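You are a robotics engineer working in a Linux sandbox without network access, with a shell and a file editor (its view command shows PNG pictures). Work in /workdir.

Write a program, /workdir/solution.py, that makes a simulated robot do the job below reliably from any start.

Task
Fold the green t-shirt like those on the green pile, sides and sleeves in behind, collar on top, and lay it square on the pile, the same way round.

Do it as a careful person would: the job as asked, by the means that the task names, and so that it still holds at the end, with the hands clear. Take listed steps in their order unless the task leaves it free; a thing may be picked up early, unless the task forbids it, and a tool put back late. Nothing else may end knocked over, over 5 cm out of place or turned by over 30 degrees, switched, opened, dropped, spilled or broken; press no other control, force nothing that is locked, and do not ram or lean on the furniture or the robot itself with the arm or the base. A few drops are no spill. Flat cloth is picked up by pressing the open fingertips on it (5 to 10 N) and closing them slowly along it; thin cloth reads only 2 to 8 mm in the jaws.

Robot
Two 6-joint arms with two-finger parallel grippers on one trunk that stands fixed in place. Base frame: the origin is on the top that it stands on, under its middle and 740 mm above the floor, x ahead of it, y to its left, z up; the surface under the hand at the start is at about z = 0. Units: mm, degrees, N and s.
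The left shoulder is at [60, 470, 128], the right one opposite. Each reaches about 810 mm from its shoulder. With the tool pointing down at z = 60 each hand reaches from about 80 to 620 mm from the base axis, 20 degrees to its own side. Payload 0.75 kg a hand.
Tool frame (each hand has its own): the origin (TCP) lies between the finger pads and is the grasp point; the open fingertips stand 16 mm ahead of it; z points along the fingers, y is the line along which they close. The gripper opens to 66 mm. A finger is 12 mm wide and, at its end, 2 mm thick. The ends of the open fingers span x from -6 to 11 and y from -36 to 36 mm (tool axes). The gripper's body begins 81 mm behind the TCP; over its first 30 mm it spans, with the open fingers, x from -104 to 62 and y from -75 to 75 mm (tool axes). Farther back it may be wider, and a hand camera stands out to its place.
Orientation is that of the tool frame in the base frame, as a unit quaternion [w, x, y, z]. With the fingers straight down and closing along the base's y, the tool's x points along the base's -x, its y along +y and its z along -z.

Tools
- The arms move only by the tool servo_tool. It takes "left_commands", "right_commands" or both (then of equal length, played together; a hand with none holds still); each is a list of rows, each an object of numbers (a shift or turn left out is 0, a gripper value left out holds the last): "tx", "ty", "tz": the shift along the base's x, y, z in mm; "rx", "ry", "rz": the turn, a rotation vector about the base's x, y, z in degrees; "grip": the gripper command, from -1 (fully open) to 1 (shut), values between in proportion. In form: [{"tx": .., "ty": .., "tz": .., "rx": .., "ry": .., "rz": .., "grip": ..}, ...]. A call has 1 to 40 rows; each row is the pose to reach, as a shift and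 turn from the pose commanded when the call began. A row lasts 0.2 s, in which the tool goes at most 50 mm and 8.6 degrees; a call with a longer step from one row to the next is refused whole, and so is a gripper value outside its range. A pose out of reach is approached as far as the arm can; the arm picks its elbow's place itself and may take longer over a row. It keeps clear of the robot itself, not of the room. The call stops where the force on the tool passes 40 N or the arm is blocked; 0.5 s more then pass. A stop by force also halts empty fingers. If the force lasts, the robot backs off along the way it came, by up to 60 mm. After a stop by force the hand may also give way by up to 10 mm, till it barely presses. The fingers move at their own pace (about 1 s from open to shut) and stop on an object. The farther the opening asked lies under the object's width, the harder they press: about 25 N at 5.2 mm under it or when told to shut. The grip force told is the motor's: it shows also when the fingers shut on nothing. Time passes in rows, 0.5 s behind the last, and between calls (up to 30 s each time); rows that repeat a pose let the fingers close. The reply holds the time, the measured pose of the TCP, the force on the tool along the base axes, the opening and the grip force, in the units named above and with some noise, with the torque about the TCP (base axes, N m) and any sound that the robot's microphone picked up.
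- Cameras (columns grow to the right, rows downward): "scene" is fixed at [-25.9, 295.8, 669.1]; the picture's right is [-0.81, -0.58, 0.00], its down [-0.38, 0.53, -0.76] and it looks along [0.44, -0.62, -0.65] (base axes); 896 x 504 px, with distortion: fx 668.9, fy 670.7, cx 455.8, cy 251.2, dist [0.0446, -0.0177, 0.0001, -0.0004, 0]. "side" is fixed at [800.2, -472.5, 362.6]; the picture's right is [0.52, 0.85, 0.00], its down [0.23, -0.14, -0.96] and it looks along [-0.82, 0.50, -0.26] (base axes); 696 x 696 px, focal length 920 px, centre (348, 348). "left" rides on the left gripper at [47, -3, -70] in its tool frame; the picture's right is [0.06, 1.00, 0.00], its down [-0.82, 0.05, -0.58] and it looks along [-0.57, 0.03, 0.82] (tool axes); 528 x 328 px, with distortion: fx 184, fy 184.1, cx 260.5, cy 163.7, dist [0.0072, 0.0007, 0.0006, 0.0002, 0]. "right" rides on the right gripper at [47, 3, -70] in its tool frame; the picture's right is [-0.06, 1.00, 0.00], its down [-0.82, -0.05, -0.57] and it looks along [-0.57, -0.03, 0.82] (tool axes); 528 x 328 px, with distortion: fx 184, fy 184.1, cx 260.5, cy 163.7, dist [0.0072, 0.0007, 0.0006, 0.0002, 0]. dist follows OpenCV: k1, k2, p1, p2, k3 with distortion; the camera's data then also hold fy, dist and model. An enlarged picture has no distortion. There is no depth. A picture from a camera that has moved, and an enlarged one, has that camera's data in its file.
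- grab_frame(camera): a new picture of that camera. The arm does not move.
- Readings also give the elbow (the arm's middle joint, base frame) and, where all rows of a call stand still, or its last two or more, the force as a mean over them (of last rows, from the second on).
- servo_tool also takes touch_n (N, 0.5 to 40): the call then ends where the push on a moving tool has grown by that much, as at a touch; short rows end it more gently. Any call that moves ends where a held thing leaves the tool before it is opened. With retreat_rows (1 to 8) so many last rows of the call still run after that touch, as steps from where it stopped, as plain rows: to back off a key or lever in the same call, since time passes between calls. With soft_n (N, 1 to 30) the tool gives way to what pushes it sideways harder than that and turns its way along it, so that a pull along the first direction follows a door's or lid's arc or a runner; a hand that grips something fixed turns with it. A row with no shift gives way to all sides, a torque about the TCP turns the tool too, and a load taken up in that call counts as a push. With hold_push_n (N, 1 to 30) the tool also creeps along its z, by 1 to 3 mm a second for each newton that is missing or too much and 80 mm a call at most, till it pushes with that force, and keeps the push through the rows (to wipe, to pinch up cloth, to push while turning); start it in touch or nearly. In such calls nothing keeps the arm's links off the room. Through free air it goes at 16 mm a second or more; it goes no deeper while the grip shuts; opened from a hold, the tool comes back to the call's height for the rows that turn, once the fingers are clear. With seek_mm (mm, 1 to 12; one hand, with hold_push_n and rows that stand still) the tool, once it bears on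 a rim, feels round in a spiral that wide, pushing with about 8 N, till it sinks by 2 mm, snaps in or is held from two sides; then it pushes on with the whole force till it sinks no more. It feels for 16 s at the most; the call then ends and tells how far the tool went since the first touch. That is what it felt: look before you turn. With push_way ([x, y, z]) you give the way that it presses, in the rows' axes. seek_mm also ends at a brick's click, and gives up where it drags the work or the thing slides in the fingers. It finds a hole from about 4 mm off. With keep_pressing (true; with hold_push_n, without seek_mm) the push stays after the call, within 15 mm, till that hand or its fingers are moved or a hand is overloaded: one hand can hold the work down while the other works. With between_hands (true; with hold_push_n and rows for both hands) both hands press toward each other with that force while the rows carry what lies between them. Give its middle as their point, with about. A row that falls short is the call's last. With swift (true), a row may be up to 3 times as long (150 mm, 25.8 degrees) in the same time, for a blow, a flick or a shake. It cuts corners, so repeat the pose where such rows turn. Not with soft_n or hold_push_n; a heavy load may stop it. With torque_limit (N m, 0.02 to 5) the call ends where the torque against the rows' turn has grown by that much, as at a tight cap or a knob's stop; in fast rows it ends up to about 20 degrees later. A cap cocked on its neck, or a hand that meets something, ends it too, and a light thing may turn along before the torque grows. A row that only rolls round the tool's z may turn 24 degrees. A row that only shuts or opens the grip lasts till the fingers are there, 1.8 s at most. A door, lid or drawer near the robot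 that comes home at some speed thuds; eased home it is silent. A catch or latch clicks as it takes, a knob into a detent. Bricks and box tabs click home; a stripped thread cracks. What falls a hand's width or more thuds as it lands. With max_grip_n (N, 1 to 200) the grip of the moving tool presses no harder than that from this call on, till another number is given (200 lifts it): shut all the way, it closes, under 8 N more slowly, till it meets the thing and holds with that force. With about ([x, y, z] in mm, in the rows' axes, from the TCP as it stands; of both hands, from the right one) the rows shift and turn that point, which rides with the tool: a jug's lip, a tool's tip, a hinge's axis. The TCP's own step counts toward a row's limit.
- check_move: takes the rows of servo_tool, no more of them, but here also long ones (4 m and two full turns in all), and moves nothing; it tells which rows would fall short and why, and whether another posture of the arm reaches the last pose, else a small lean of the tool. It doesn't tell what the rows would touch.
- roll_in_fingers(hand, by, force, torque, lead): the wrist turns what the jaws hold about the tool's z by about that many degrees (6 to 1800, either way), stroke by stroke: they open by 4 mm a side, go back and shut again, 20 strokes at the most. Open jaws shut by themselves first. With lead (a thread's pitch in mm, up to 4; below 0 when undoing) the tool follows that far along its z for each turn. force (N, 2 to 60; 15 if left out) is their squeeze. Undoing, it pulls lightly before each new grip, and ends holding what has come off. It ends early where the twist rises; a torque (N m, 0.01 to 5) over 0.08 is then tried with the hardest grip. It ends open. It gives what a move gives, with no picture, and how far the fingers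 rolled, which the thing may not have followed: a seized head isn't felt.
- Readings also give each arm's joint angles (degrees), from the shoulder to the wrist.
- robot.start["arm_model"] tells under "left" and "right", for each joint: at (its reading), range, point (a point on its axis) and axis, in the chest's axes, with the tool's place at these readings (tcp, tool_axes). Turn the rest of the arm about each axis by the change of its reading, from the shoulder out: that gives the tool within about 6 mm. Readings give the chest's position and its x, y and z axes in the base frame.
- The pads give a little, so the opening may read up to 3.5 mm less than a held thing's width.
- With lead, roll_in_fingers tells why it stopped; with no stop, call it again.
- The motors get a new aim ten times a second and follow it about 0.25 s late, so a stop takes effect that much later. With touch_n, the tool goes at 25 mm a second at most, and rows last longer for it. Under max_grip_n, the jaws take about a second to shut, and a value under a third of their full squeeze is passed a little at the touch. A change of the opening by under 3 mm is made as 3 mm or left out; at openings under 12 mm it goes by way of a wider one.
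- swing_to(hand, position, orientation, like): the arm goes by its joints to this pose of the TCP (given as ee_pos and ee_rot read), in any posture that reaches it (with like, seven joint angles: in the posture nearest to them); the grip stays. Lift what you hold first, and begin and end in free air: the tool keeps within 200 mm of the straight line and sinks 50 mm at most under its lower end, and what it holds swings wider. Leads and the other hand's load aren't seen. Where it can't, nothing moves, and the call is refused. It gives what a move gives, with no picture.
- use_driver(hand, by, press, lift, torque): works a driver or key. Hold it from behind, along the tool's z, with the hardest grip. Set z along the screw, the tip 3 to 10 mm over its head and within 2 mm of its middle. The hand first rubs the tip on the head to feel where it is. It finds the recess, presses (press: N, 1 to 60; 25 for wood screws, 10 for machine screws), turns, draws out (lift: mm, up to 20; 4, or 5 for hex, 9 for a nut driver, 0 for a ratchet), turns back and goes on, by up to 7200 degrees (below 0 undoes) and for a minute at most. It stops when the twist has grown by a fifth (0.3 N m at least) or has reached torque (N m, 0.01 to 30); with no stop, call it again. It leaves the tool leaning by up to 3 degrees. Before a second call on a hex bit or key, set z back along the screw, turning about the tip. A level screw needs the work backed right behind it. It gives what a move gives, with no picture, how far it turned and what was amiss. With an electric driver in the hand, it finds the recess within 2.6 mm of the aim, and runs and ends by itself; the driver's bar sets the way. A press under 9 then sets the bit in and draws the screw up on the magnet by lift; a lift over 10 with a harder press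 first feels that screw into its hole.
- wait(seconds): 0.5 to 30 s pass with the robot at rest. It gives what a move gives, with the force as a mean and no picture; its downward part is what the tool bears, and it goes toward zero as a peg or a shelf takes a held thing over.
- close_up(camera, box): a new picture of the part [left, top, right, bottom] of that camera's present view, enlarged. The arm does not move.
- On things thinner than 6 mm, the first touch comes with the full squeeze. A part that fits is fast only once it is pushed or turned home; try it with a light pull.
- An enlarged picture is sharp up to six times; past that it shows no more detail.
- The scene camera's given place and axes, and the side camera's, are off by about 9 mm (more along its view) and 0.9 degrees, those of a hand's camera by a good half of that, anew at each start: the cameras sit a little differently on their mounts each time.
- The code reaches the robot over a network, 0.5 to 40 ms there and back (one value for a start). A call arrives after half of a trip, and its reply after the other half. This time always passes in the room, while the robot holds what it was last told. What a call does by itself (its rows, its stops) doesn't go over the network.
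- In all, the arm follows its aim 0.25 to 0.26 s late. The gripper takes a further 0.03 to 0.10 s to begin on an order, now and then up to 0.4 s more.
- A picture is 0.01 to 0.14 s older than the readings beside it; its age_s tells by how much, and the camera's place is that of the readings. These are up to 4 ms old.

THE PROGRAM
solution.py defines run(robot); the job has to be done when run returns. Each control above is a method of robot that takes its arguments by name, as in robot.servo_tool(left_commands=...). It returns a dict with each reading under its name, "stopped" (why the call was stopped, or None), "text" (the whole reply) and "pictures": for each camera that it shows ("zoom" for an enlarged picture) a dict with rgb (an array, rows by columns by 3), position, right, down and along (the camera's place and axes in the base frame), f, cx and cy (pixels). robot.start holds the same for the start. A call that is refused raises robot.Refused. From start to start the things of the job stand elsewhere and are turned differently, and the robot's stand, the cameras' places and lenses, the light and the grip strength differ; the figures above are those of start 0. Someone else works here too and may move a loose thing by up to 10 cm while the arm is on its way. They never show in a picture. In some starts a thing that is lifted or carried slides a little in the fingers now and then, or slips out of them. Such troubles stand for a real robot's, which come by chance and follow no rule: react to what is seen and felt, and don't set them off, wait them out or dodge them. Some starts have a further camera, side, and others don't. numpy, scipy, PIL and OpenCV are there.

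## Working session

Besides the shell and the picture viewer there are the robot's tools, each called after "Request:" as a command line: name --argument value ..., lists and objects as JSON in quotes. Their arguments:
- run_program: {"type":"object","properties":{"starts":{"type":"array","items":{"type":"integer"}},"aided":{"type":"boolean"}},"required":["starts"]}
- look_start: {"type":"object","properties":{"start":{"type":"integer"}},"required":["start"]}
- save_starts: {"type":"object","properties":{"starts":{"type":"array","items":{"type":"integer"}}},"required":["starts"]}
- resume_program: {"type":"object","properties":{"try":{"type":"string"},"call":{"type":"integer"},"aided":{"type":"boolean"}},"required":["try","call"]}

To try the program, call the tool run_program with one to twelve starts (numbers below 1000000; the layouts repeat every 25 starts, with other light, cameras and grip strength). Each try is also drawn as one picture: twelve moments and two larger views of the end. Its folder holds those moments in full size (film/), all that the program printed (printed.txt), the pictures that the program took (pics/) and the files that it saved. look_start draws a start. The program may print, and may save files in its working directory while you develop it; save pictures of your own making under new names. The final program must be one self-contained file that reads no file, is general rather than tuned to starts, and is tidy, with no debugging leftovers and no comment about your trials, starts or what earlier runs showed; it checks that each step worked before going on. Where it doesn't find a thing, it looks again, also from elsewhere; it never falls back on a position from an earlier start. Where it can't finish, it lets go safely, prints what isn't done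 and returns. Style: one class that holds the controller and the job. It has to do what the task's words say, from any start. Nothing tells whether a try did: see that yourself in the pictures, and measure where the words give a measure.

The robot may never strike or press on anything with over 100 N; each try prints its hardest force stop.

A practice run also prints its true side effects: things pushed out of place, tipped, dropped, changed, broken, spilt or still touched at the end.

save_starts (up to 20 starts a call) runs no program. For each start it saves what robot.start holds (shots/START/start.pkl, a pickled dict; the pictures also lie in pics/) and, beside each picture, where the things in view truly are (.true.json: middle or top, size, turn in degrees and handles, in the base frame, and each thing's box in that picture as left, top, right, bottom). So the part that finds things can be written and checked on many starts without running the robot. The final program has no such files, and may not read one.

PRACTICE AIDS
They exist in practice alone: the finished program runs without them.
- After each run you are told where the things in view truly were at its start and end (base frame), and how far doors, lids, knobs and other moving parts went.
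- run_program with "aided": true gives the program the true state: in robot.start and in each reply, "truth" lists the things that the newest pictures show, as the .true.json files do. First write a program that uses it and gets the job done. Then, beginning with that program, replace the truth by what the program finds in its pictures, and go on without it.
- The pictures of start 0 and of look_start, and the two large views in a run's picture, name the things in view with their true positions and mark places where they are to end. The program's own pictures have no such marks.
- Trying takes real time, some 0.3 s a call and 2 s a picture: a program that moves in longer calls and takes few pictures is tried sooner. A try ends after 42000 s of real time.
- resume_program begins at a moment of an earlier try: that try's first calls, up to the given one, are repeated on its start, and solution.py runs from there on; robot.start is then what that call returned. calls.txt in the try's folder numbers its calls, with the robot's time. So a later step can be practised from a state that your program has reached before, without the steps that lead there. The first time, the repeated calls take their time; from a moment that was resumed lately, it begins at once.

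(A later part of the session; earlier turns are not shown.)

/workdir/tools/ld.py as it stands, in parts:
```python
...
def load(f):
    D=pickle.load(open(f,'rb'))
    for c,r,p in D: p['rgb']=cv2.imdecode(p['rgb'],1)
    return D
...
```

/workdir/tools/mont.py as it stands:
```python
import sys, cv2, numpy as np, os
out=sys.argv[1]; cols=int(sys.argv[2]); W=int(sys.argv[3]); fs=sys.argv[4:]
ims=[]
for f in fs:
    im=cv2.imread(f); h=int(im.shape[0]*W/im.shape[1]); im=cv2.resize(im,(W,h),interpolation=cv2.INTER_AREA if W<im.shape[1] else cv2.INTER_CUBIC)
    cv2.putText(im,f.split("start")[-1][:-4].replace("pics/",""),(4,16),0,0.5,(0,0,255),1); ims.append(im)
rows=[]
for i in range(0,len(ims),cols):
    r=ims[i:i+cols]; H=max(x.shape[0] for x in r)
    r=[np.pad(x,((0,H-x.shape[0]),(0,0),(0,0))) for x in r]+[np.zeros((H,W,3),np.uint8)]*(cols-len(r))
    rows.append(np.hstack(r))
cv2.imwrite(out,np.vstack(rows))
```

View /workdir/view/m.png

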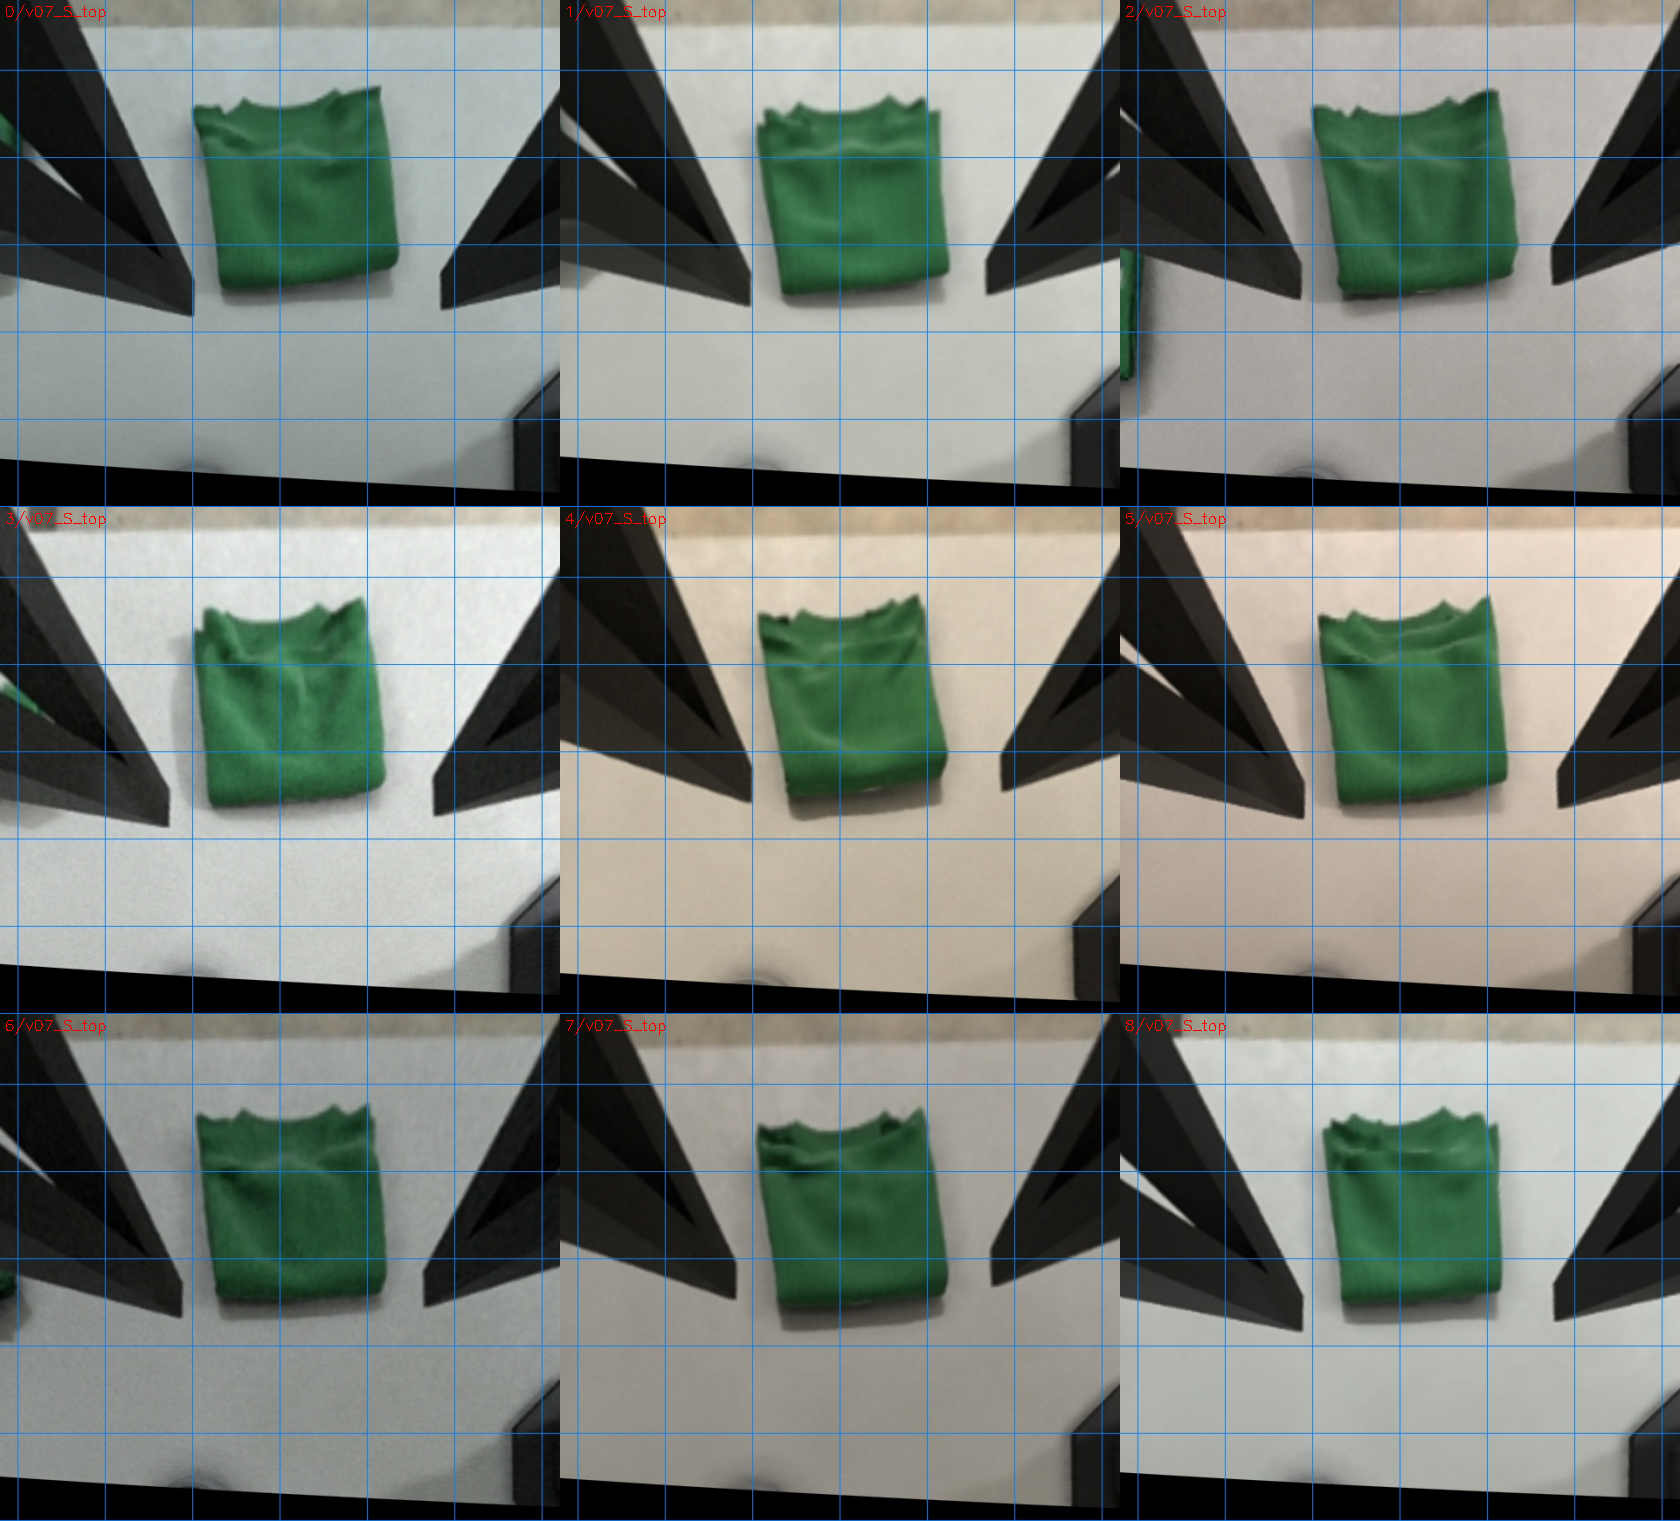

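View /workdir/view/m2.png

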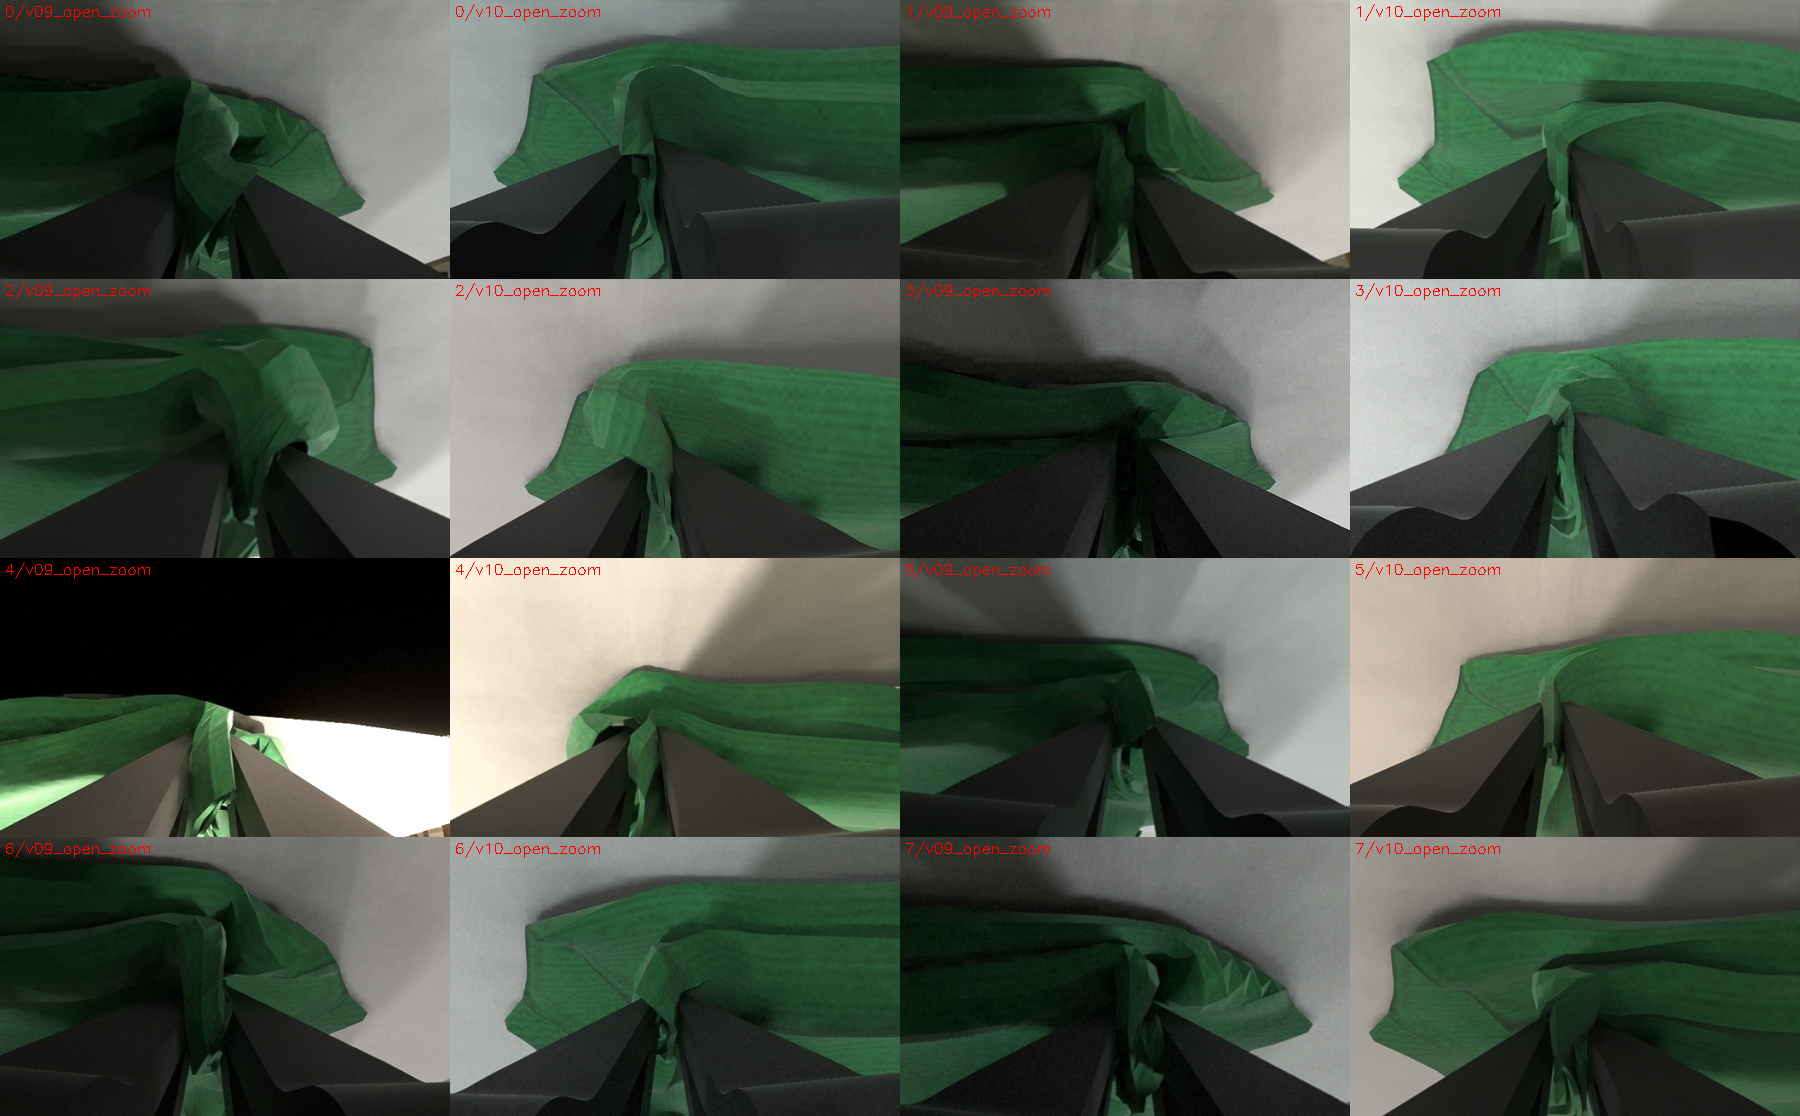

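View /workdir/view/m3.png

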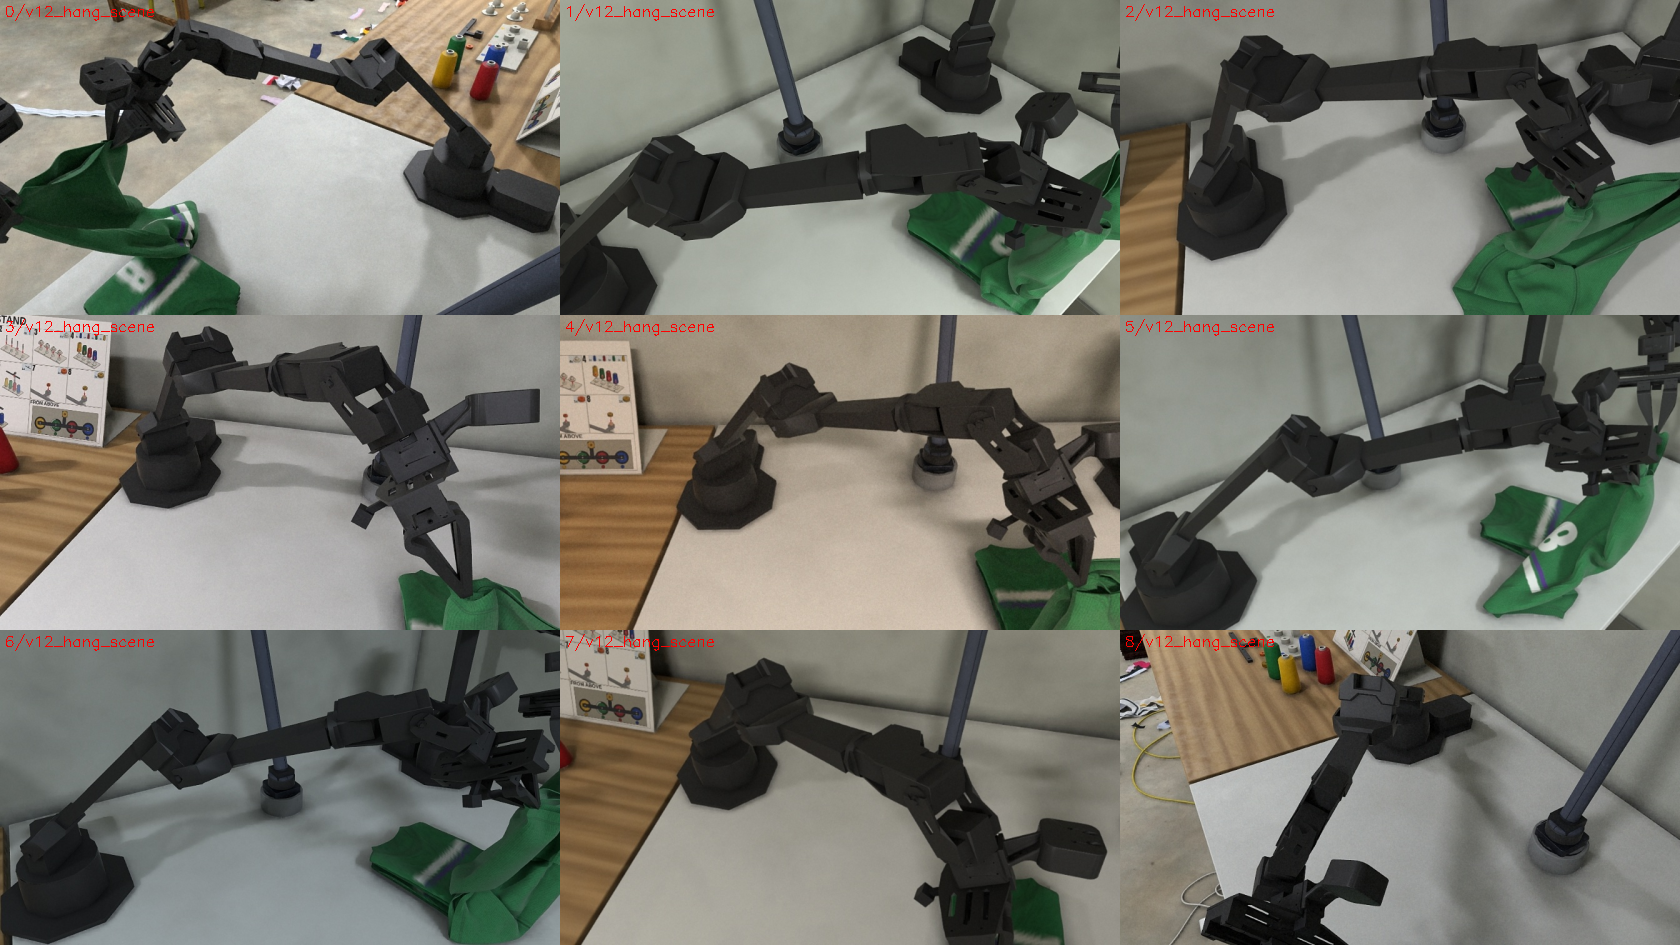

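```bash
cd /workdir; python - <<'E'
import pickle,numpy as np
s=pickle.load(open('shots/0/start.pkl','rb'))
for h in ('left','right'):
    m=s['arm_model'][h]
    for k,v in m.items(): print(h,k,v)
E
grep -B1 -A8 "spare" runs/013_start8/log.txt | cut -c1-170 | head -60
```

```text
left at [55.78, 37.08, 0.0, 39.26, 0.05, 105.02, 55.37]
left range [[-175.0, 175.0], [-104.0, 70.0], [0.0, 0.0], [2.0, 178.0], [-175.0, 175.0], [-105.0, 126.0], [-175.0, 175.0]]
left point [[60.0, 470.0, -48.0], [60.0, 470.0, 0.0], [60.0, 470.0, 0.0], [188.4, 281.2, 203.5], [297.7, 120.5, 250.7], [352.4, 40.1, 274.3], [350.9, 42.1, 169.6]]
left axis [[0.0, 0.0, -1.0], [0.8269, 0.5624, 0.0], [0.0, 0.0, 0.0], [0.8269, 0.5624, 0.0], [-0.5465, 0.8035, -0.2362], [0.827, 0.5622, -0.0008], [0.014, -0.0192, 0.9997]]
left slides [False, False, False, False, False, False, False]
left tcp [349.7, 43.9, 74.6]
left tool_axes [[-0.9999, 0.0064, 0.0133], [0.0066, 0.9998, 0.0191], [-0.0132, 0.0192, -0.9997]]
right at [22.51, -9.87, 0.0, 90.61, 0.02, 100.31, 22.22]
right range [[-175.0, 175.0], [-104.0, 70.0], [0.0, 0.0], [2.0, 178.0], [-175.0, 175.0], [-105.0, 126.0], [-175.0, 175.0]]
right point [[60.0, -470.0, -48.0], [60.0, -470.0, 0.0], [60.0, -470.0, 0.0], [66.7, -467.2, 305.8], [249.1, -391.7, 338.0], [340.2, -353.9, 354.1], [338.4, -354.6, 249.3]]
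right axis [[0.0, 0.0, 1.0], [-0.3828, 0.9238, 0.0], [0.0, 0.0, 0.0], [-0.3828, 0.9238, 0.0], [0.9118, 0.3778, 0.1609], [-0.3829, 0.9238, 0.0004], [-0.0172, -0.0067, -0.9998]]
right slides [False, False, False, False, False, False, False]
right tcp [336.9, -355.2, 154.4]
right tool_axes [[-0.9999, -0.0043, 0.0164], [-0.0044, 1.0, -0.0066], [-0.0164, -0.0067, -0.9998]]
  PILE start [([349.0, 352.0, 31.0], 113.0, 0), ([346.0, 361.0, 10.0], 111.0, 0)]
spare left 228.33641853365992
t=51.5 r=49 n=8 l want [210.  136.   28.   -0.4   0.    0. ] err [-1.1  4.8  0.8  0.3  0.6 -0.3] F [0.5, -1.4, 1.7] w 36.1 0.1 
t=52.4 r=56 n=2 l want [210.  136.    6.   -0.4   0.    0. ] err [-1.1  0.6  0.2  0.5  0.1 -0.3] F [0.3, -0.4, 1.0] w 36.1 0.1 
t=54.9 r=122 n=10 l want [209.9 121.    6.   -0.4   0.    0. ] err [ 0.2  2.  -1.5  0.4  0.  -0.4] F [-1.9, 5.7, 10.2] w 2.5 24.4 
t=56.1 r=154 n=3 l want [ 188.4 -123.8   14.    -0.4    0.   -40. ] err [-2.4  6.3 -3.3  0.6  0.   1.3] F [-2.3, 4.8, 2.4] w 2.2 24.8 
t=58.8 r=203 n=6 l want [ 188.4 -135.8   44.    -0.4    0.   -40. ] err [ 0.4  6.9 -9.5  0.4  0.   1.3] F [-0.8, 4.8, -0.4] w 36.4 0.0 
t=59.7 r=205 n=2 l want [ 188.4 -135.8   94.    -0.4    0.   -40. ] err [ -0.   -0.5 -13.3   0.3  -0.1   1.4] F [-0.1, -0.1, -2.3] w 36.4 0.1 
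t=63.0 r=208 n=14 l want [300. 400. 280. -20.   0.   0.] err [ 1.3 -9.  22.8 -0.2 -2.6 -2.5] F [0.2, -0.1, -2.7] w 66.1 0.2 
t=65.4 r=210 n=9 r want [ 130. -100.  284.    0.    0.    0.] err [-1.3 -1.5 -6.3  0.3  0.3 -1.3] F [-0.8, -5.1, -3.0] w 66.1 0.1 
--
refit [281.5 -93.7  -0.3] (np.float64(0.5153061224489796), 101)
spare right 381.4501963619855
t=68.0 r=213 n=10 r want [ 205.1 -329.3   28.    -0.3    0.     0. ] err [-4.3 -0.2 12.3 -0.5  0.8  0.9] F [0.3, 0.2, 1.6] w 36.1 0.1 
t=69.1 r=218 n=3 r want [ 205.1 -329.3    6.    -0.3    0.     0. ] err [-1.3  1.5 -1.   0.3 -0.3  0.1] F [-0.3, 1.3, 1.6] w 36.1 0.1 
t=72.1 r=281 n=10 r want [ 205.2 -314.3    6.    -0.3    0.     0. ] err [ 0.7 -2.1 -4.6 -0.1 -0.2 -0. ] F [0.8, -2.7, 5.7] w 2.2 24.8 
t=73.4 r=312 n=3 r want [186.6 -69.2  14.   -0.3   0.  -20. ] err [-1.5  6.7  7.5  0.4 -0.8 -0.6] F [-0.9, -6.2, 1.0] w 2.2 25.1 
t=75.5 r=354 n=6 r want [186.6 -57.2  44.   -0.3   0.  -20. ] err [ 0.5 -1.8 -3.5  0.1 -0.9 -1.6] F [-0.9, -1.7, -1.4] w 36.4 0.1 
t=76.5 r=355 n=2 r want [186.6 -57.2  94.   -0.3   0.  -20. ] err [ 1.6 -0.7 -4.1 -0.2 -0.1 -0.7] F [0.6, -0.1, -2.9] w 36.4 0.0 
t=78.0 r=357 n=5 r want [ 130. -100.  284.    0.    0.    0.] err [0.6 4.2 2.6 0.2 0.6 0.2] F [0.1, -0.3, -2.1] w 66.1 0.1 
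  TRUTH R [[499.0, -54.0, 8.0], [501.0, -106.0, 8.0], [163.0, -57.0, 38.0], [153.0, -117.0, 18.0]] [78.0, -107.0, 2.0] 38.0
--
t=81.0 r=360 n=12 r want [ 300. -250.  150.   90.    0.   20.] err [-4.1 -1.7 11.2  0.2 -2.7 -0.3] F [-0.1, 0.6, 2.0] w 66.1 0.1 
spare left 22.778740321409146
spare right 107.00979118600918
t=84.3 r=368 n=14 l want [499.8 -26.   28.  -90.3   0.  -33. ] err [-2.3  4.9 -3.2  0.2 -0.3 -0.4] F [0.8, -1.2, 1.4] w 38.1 0.1 
t=84.3 r=368 n=14 r want [ 499.1 -152.    28.    89.7    0.    26. ] err [-2.7  2.2 -3.   0.2 -0.4 -0. ] F [0.0, 0.1, 1.7] w 38.1 0.1 
t=85.2 r=390 n=2 l want [499.8 -26.    6.  -90.3   0.  -33. ] err [ 0.7 -0.8  5.8  0.3 -0.1 -0.7] F [-6.3, 6.1, 7.5] w 38.1 0.6 
t=85.2 r=390 n=2 r want [ 499.1 -152.     6.    89.7    0.    26. ] err [-0.3  0.7  1.7  0.  -0.4  0.2] F [-0.9, 0.1, 2.1] w 38.1 0.4 
t=87.7 r=454 n=10 l want [483.8 -25.9   6.  -90.3   0.  -33. ] err [ 6.2 -4.6  6.   0.4  1.2 -1.3] F [6.9, -5.4, 6.3] w 2.8 24.1 
t=87.7 r=454 n=10 r want [ 483.1 -151.9    6.    89.7    0.    26. ] err [ 5.9  1.4  0.6 -0.5  0.9  0.9] F [2.4, 2.1, 8.0] w 3.1 25.1 
t=91.5 r=592 n=16 l want [107.8 -31.8  18.  -90.3 -12.  -25. ] err [ 1.7 -4.2  6.9 -0.4  0.4 -0.2] F [0.5, -1.5, 1.2] w 2.8 23.1 
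t=91.5 r=592 n=16 r want [ 107.1 -157.8   18.    89.7  -12.    25. ] err [ 5.9 -2.8  5.7 -0.3  0.5  0.3] F [0.6, 0.4, 1.4] w 2.8 24.6 
--
  PILE zone [([400.0, 142.0, 31.0], 120.0, 0), ([399.0, 152.0, 10.0], 117.0, 0)]
spare left 52.84106193346497
spare right 146.28073595054002
t=134.1 r=946 n=14 l want [447.9 -46.2  28.  -85.5   2.6 -32.9] err [-4.  -2.2 -0.4 -0.3 -1.9  0.4] F [0.6, -1.0, 2.1] w 49.8 0.0 
t=134.1 r=946 n=14 r want [ 457.9 -173.8   28.    94.5   -2.    25.9] err [-1.6 -0.8 -1.5 -0.4 -0.6  0.5] F [1.2, 0.6, 1.5] w 49.8 0.0 
t=135.0 r=970 n=2 l want [447.9 -46.2   6.  -85.5   2.6 -32.9] err [ 0.7 -3.5  9.2  0.9  0.2 -1.1] F [1.3, -2.0, 8.5] w 50.1 1.1 
t=135.0 r=970 n=2 r want [ 457.9 -173.8    6.    94.5   -2.    25.9] err [ 1.2  0.6  3.8 -0.4  0.6  0.9] F [-1.6, -2.3, 10.0] w 50.4 0.5 
t=137.7 r=1048 n=11 l want [425.9 -47.9   6.  -85.5   2.6 -32.9] err [ 7.6 -2.2  9.4  0.7  1.  -1.5] F [5.4, -5.2, 7.2] w 4.5 16.0 
t=137.7 r=1048 n=11 r want [ 436.  -175.5    6.    94.5   -2.    25.9] err [ 6.7  1.8  4.  -0.5  1.1  1. ] F [6.5, 2.5, 8.5] w 7.8 4.4 
t=142.1 r=1157 n=19 l want [483.5 266.4 260.  -60.   33.8 -18.6] err [ 4.  -3.4 -5.3 -0.2 -1.   0.3] F [5.7, -2.8, 1.8] w 4.2 15.3 
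t=142.1 r=1157 n=19 r want [549.5 152.1 260.  120.   40.2  78.1] err [  2.6   1.2 -16.    0.2  -0.9  -1.3] F [-4.6, -2.8, 2.1] w 2.8 24.8 
```

```bash
cd /workdir; python tools/mont.py view/m.png 3 500 runs/012_start?/v*_end_top.jpg; python - <<'E'
import json,glob,numpy as np
for i in range(25):
    t=[]
    for f in glob.glob(f'shots/{i}/pics/*.true.json')+glob.glob(f'shots/{i}/*.true.json'):
        j=json.load(open(f)); j=j if isinstance(j,list) else j.get('things',j)
        t+=[x for x in j if x['name'].startswith('folded')]
    if not t: print(i,'none'); continue
    p=max(t,key=lambda x:x['centre'][2]); c=np.array(p['centre'][:2]); a=np.radians(p['yaw']-90); u=np.array([np.cos(a),np.sin(a)]); w=np.array([-u[1],u[0]])
    S=np.array([60,-470]); print(i,c,round(np.degrees(a)),'near',round(np.linalg.norm(c-80*u-85*w-S)),'far',round(np.linalg.norm(c+115*u-85*w-S)),end=' | ' if i%2==0 else '\n')
E
```

```text
0 [387. 282.] -10 near 721 far 775 | 1 [374. 284.] 17 near 700 far 837
2 [247. 269.] -5 near 669 far 708 | 3 [350. 247.] 4 near 663 far 761
4 [359. 368.] 0 near 784 far 859 | 5 [359. 378.] 3 near 791 far 876
6 [317. 309.] 25 near 704 far 849 | 7 [357. 386.] -9 near 811 far 852
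8 [349. 352.] 23 near 755 far 897 | 9 [271. 291.] -16 near 710 far 713
10 [384. 286.] 8 near 709 far 822 | 11 [305. 344.] 2 near 745 far 818
12 [388. 244.] 13 near 670 far 802 | 13 [296. 381.] -18 near 806 far 801
14 [314. 266.] -2 near 676 far 743 | 15 [287. 329.] -16 near 750 far 754
16 [376. 331.] 18 near 745 far 880 | 17 [360. 307.] 6 near 722 far 822
18 [400. 289.] 6 near 718 far 828 | 19 [350. 352.] -32 near 812 far 769
20 [320. 260.] -3 near 673 far 739 | 21 [261. 280.] -10 near 689 far 712
22 [338. 300.] 2 near 711 far 795 | 23 [325. 319.] -15 near 746 far 764
24 [381. 242.] -10 near 681 far 739 | 
```

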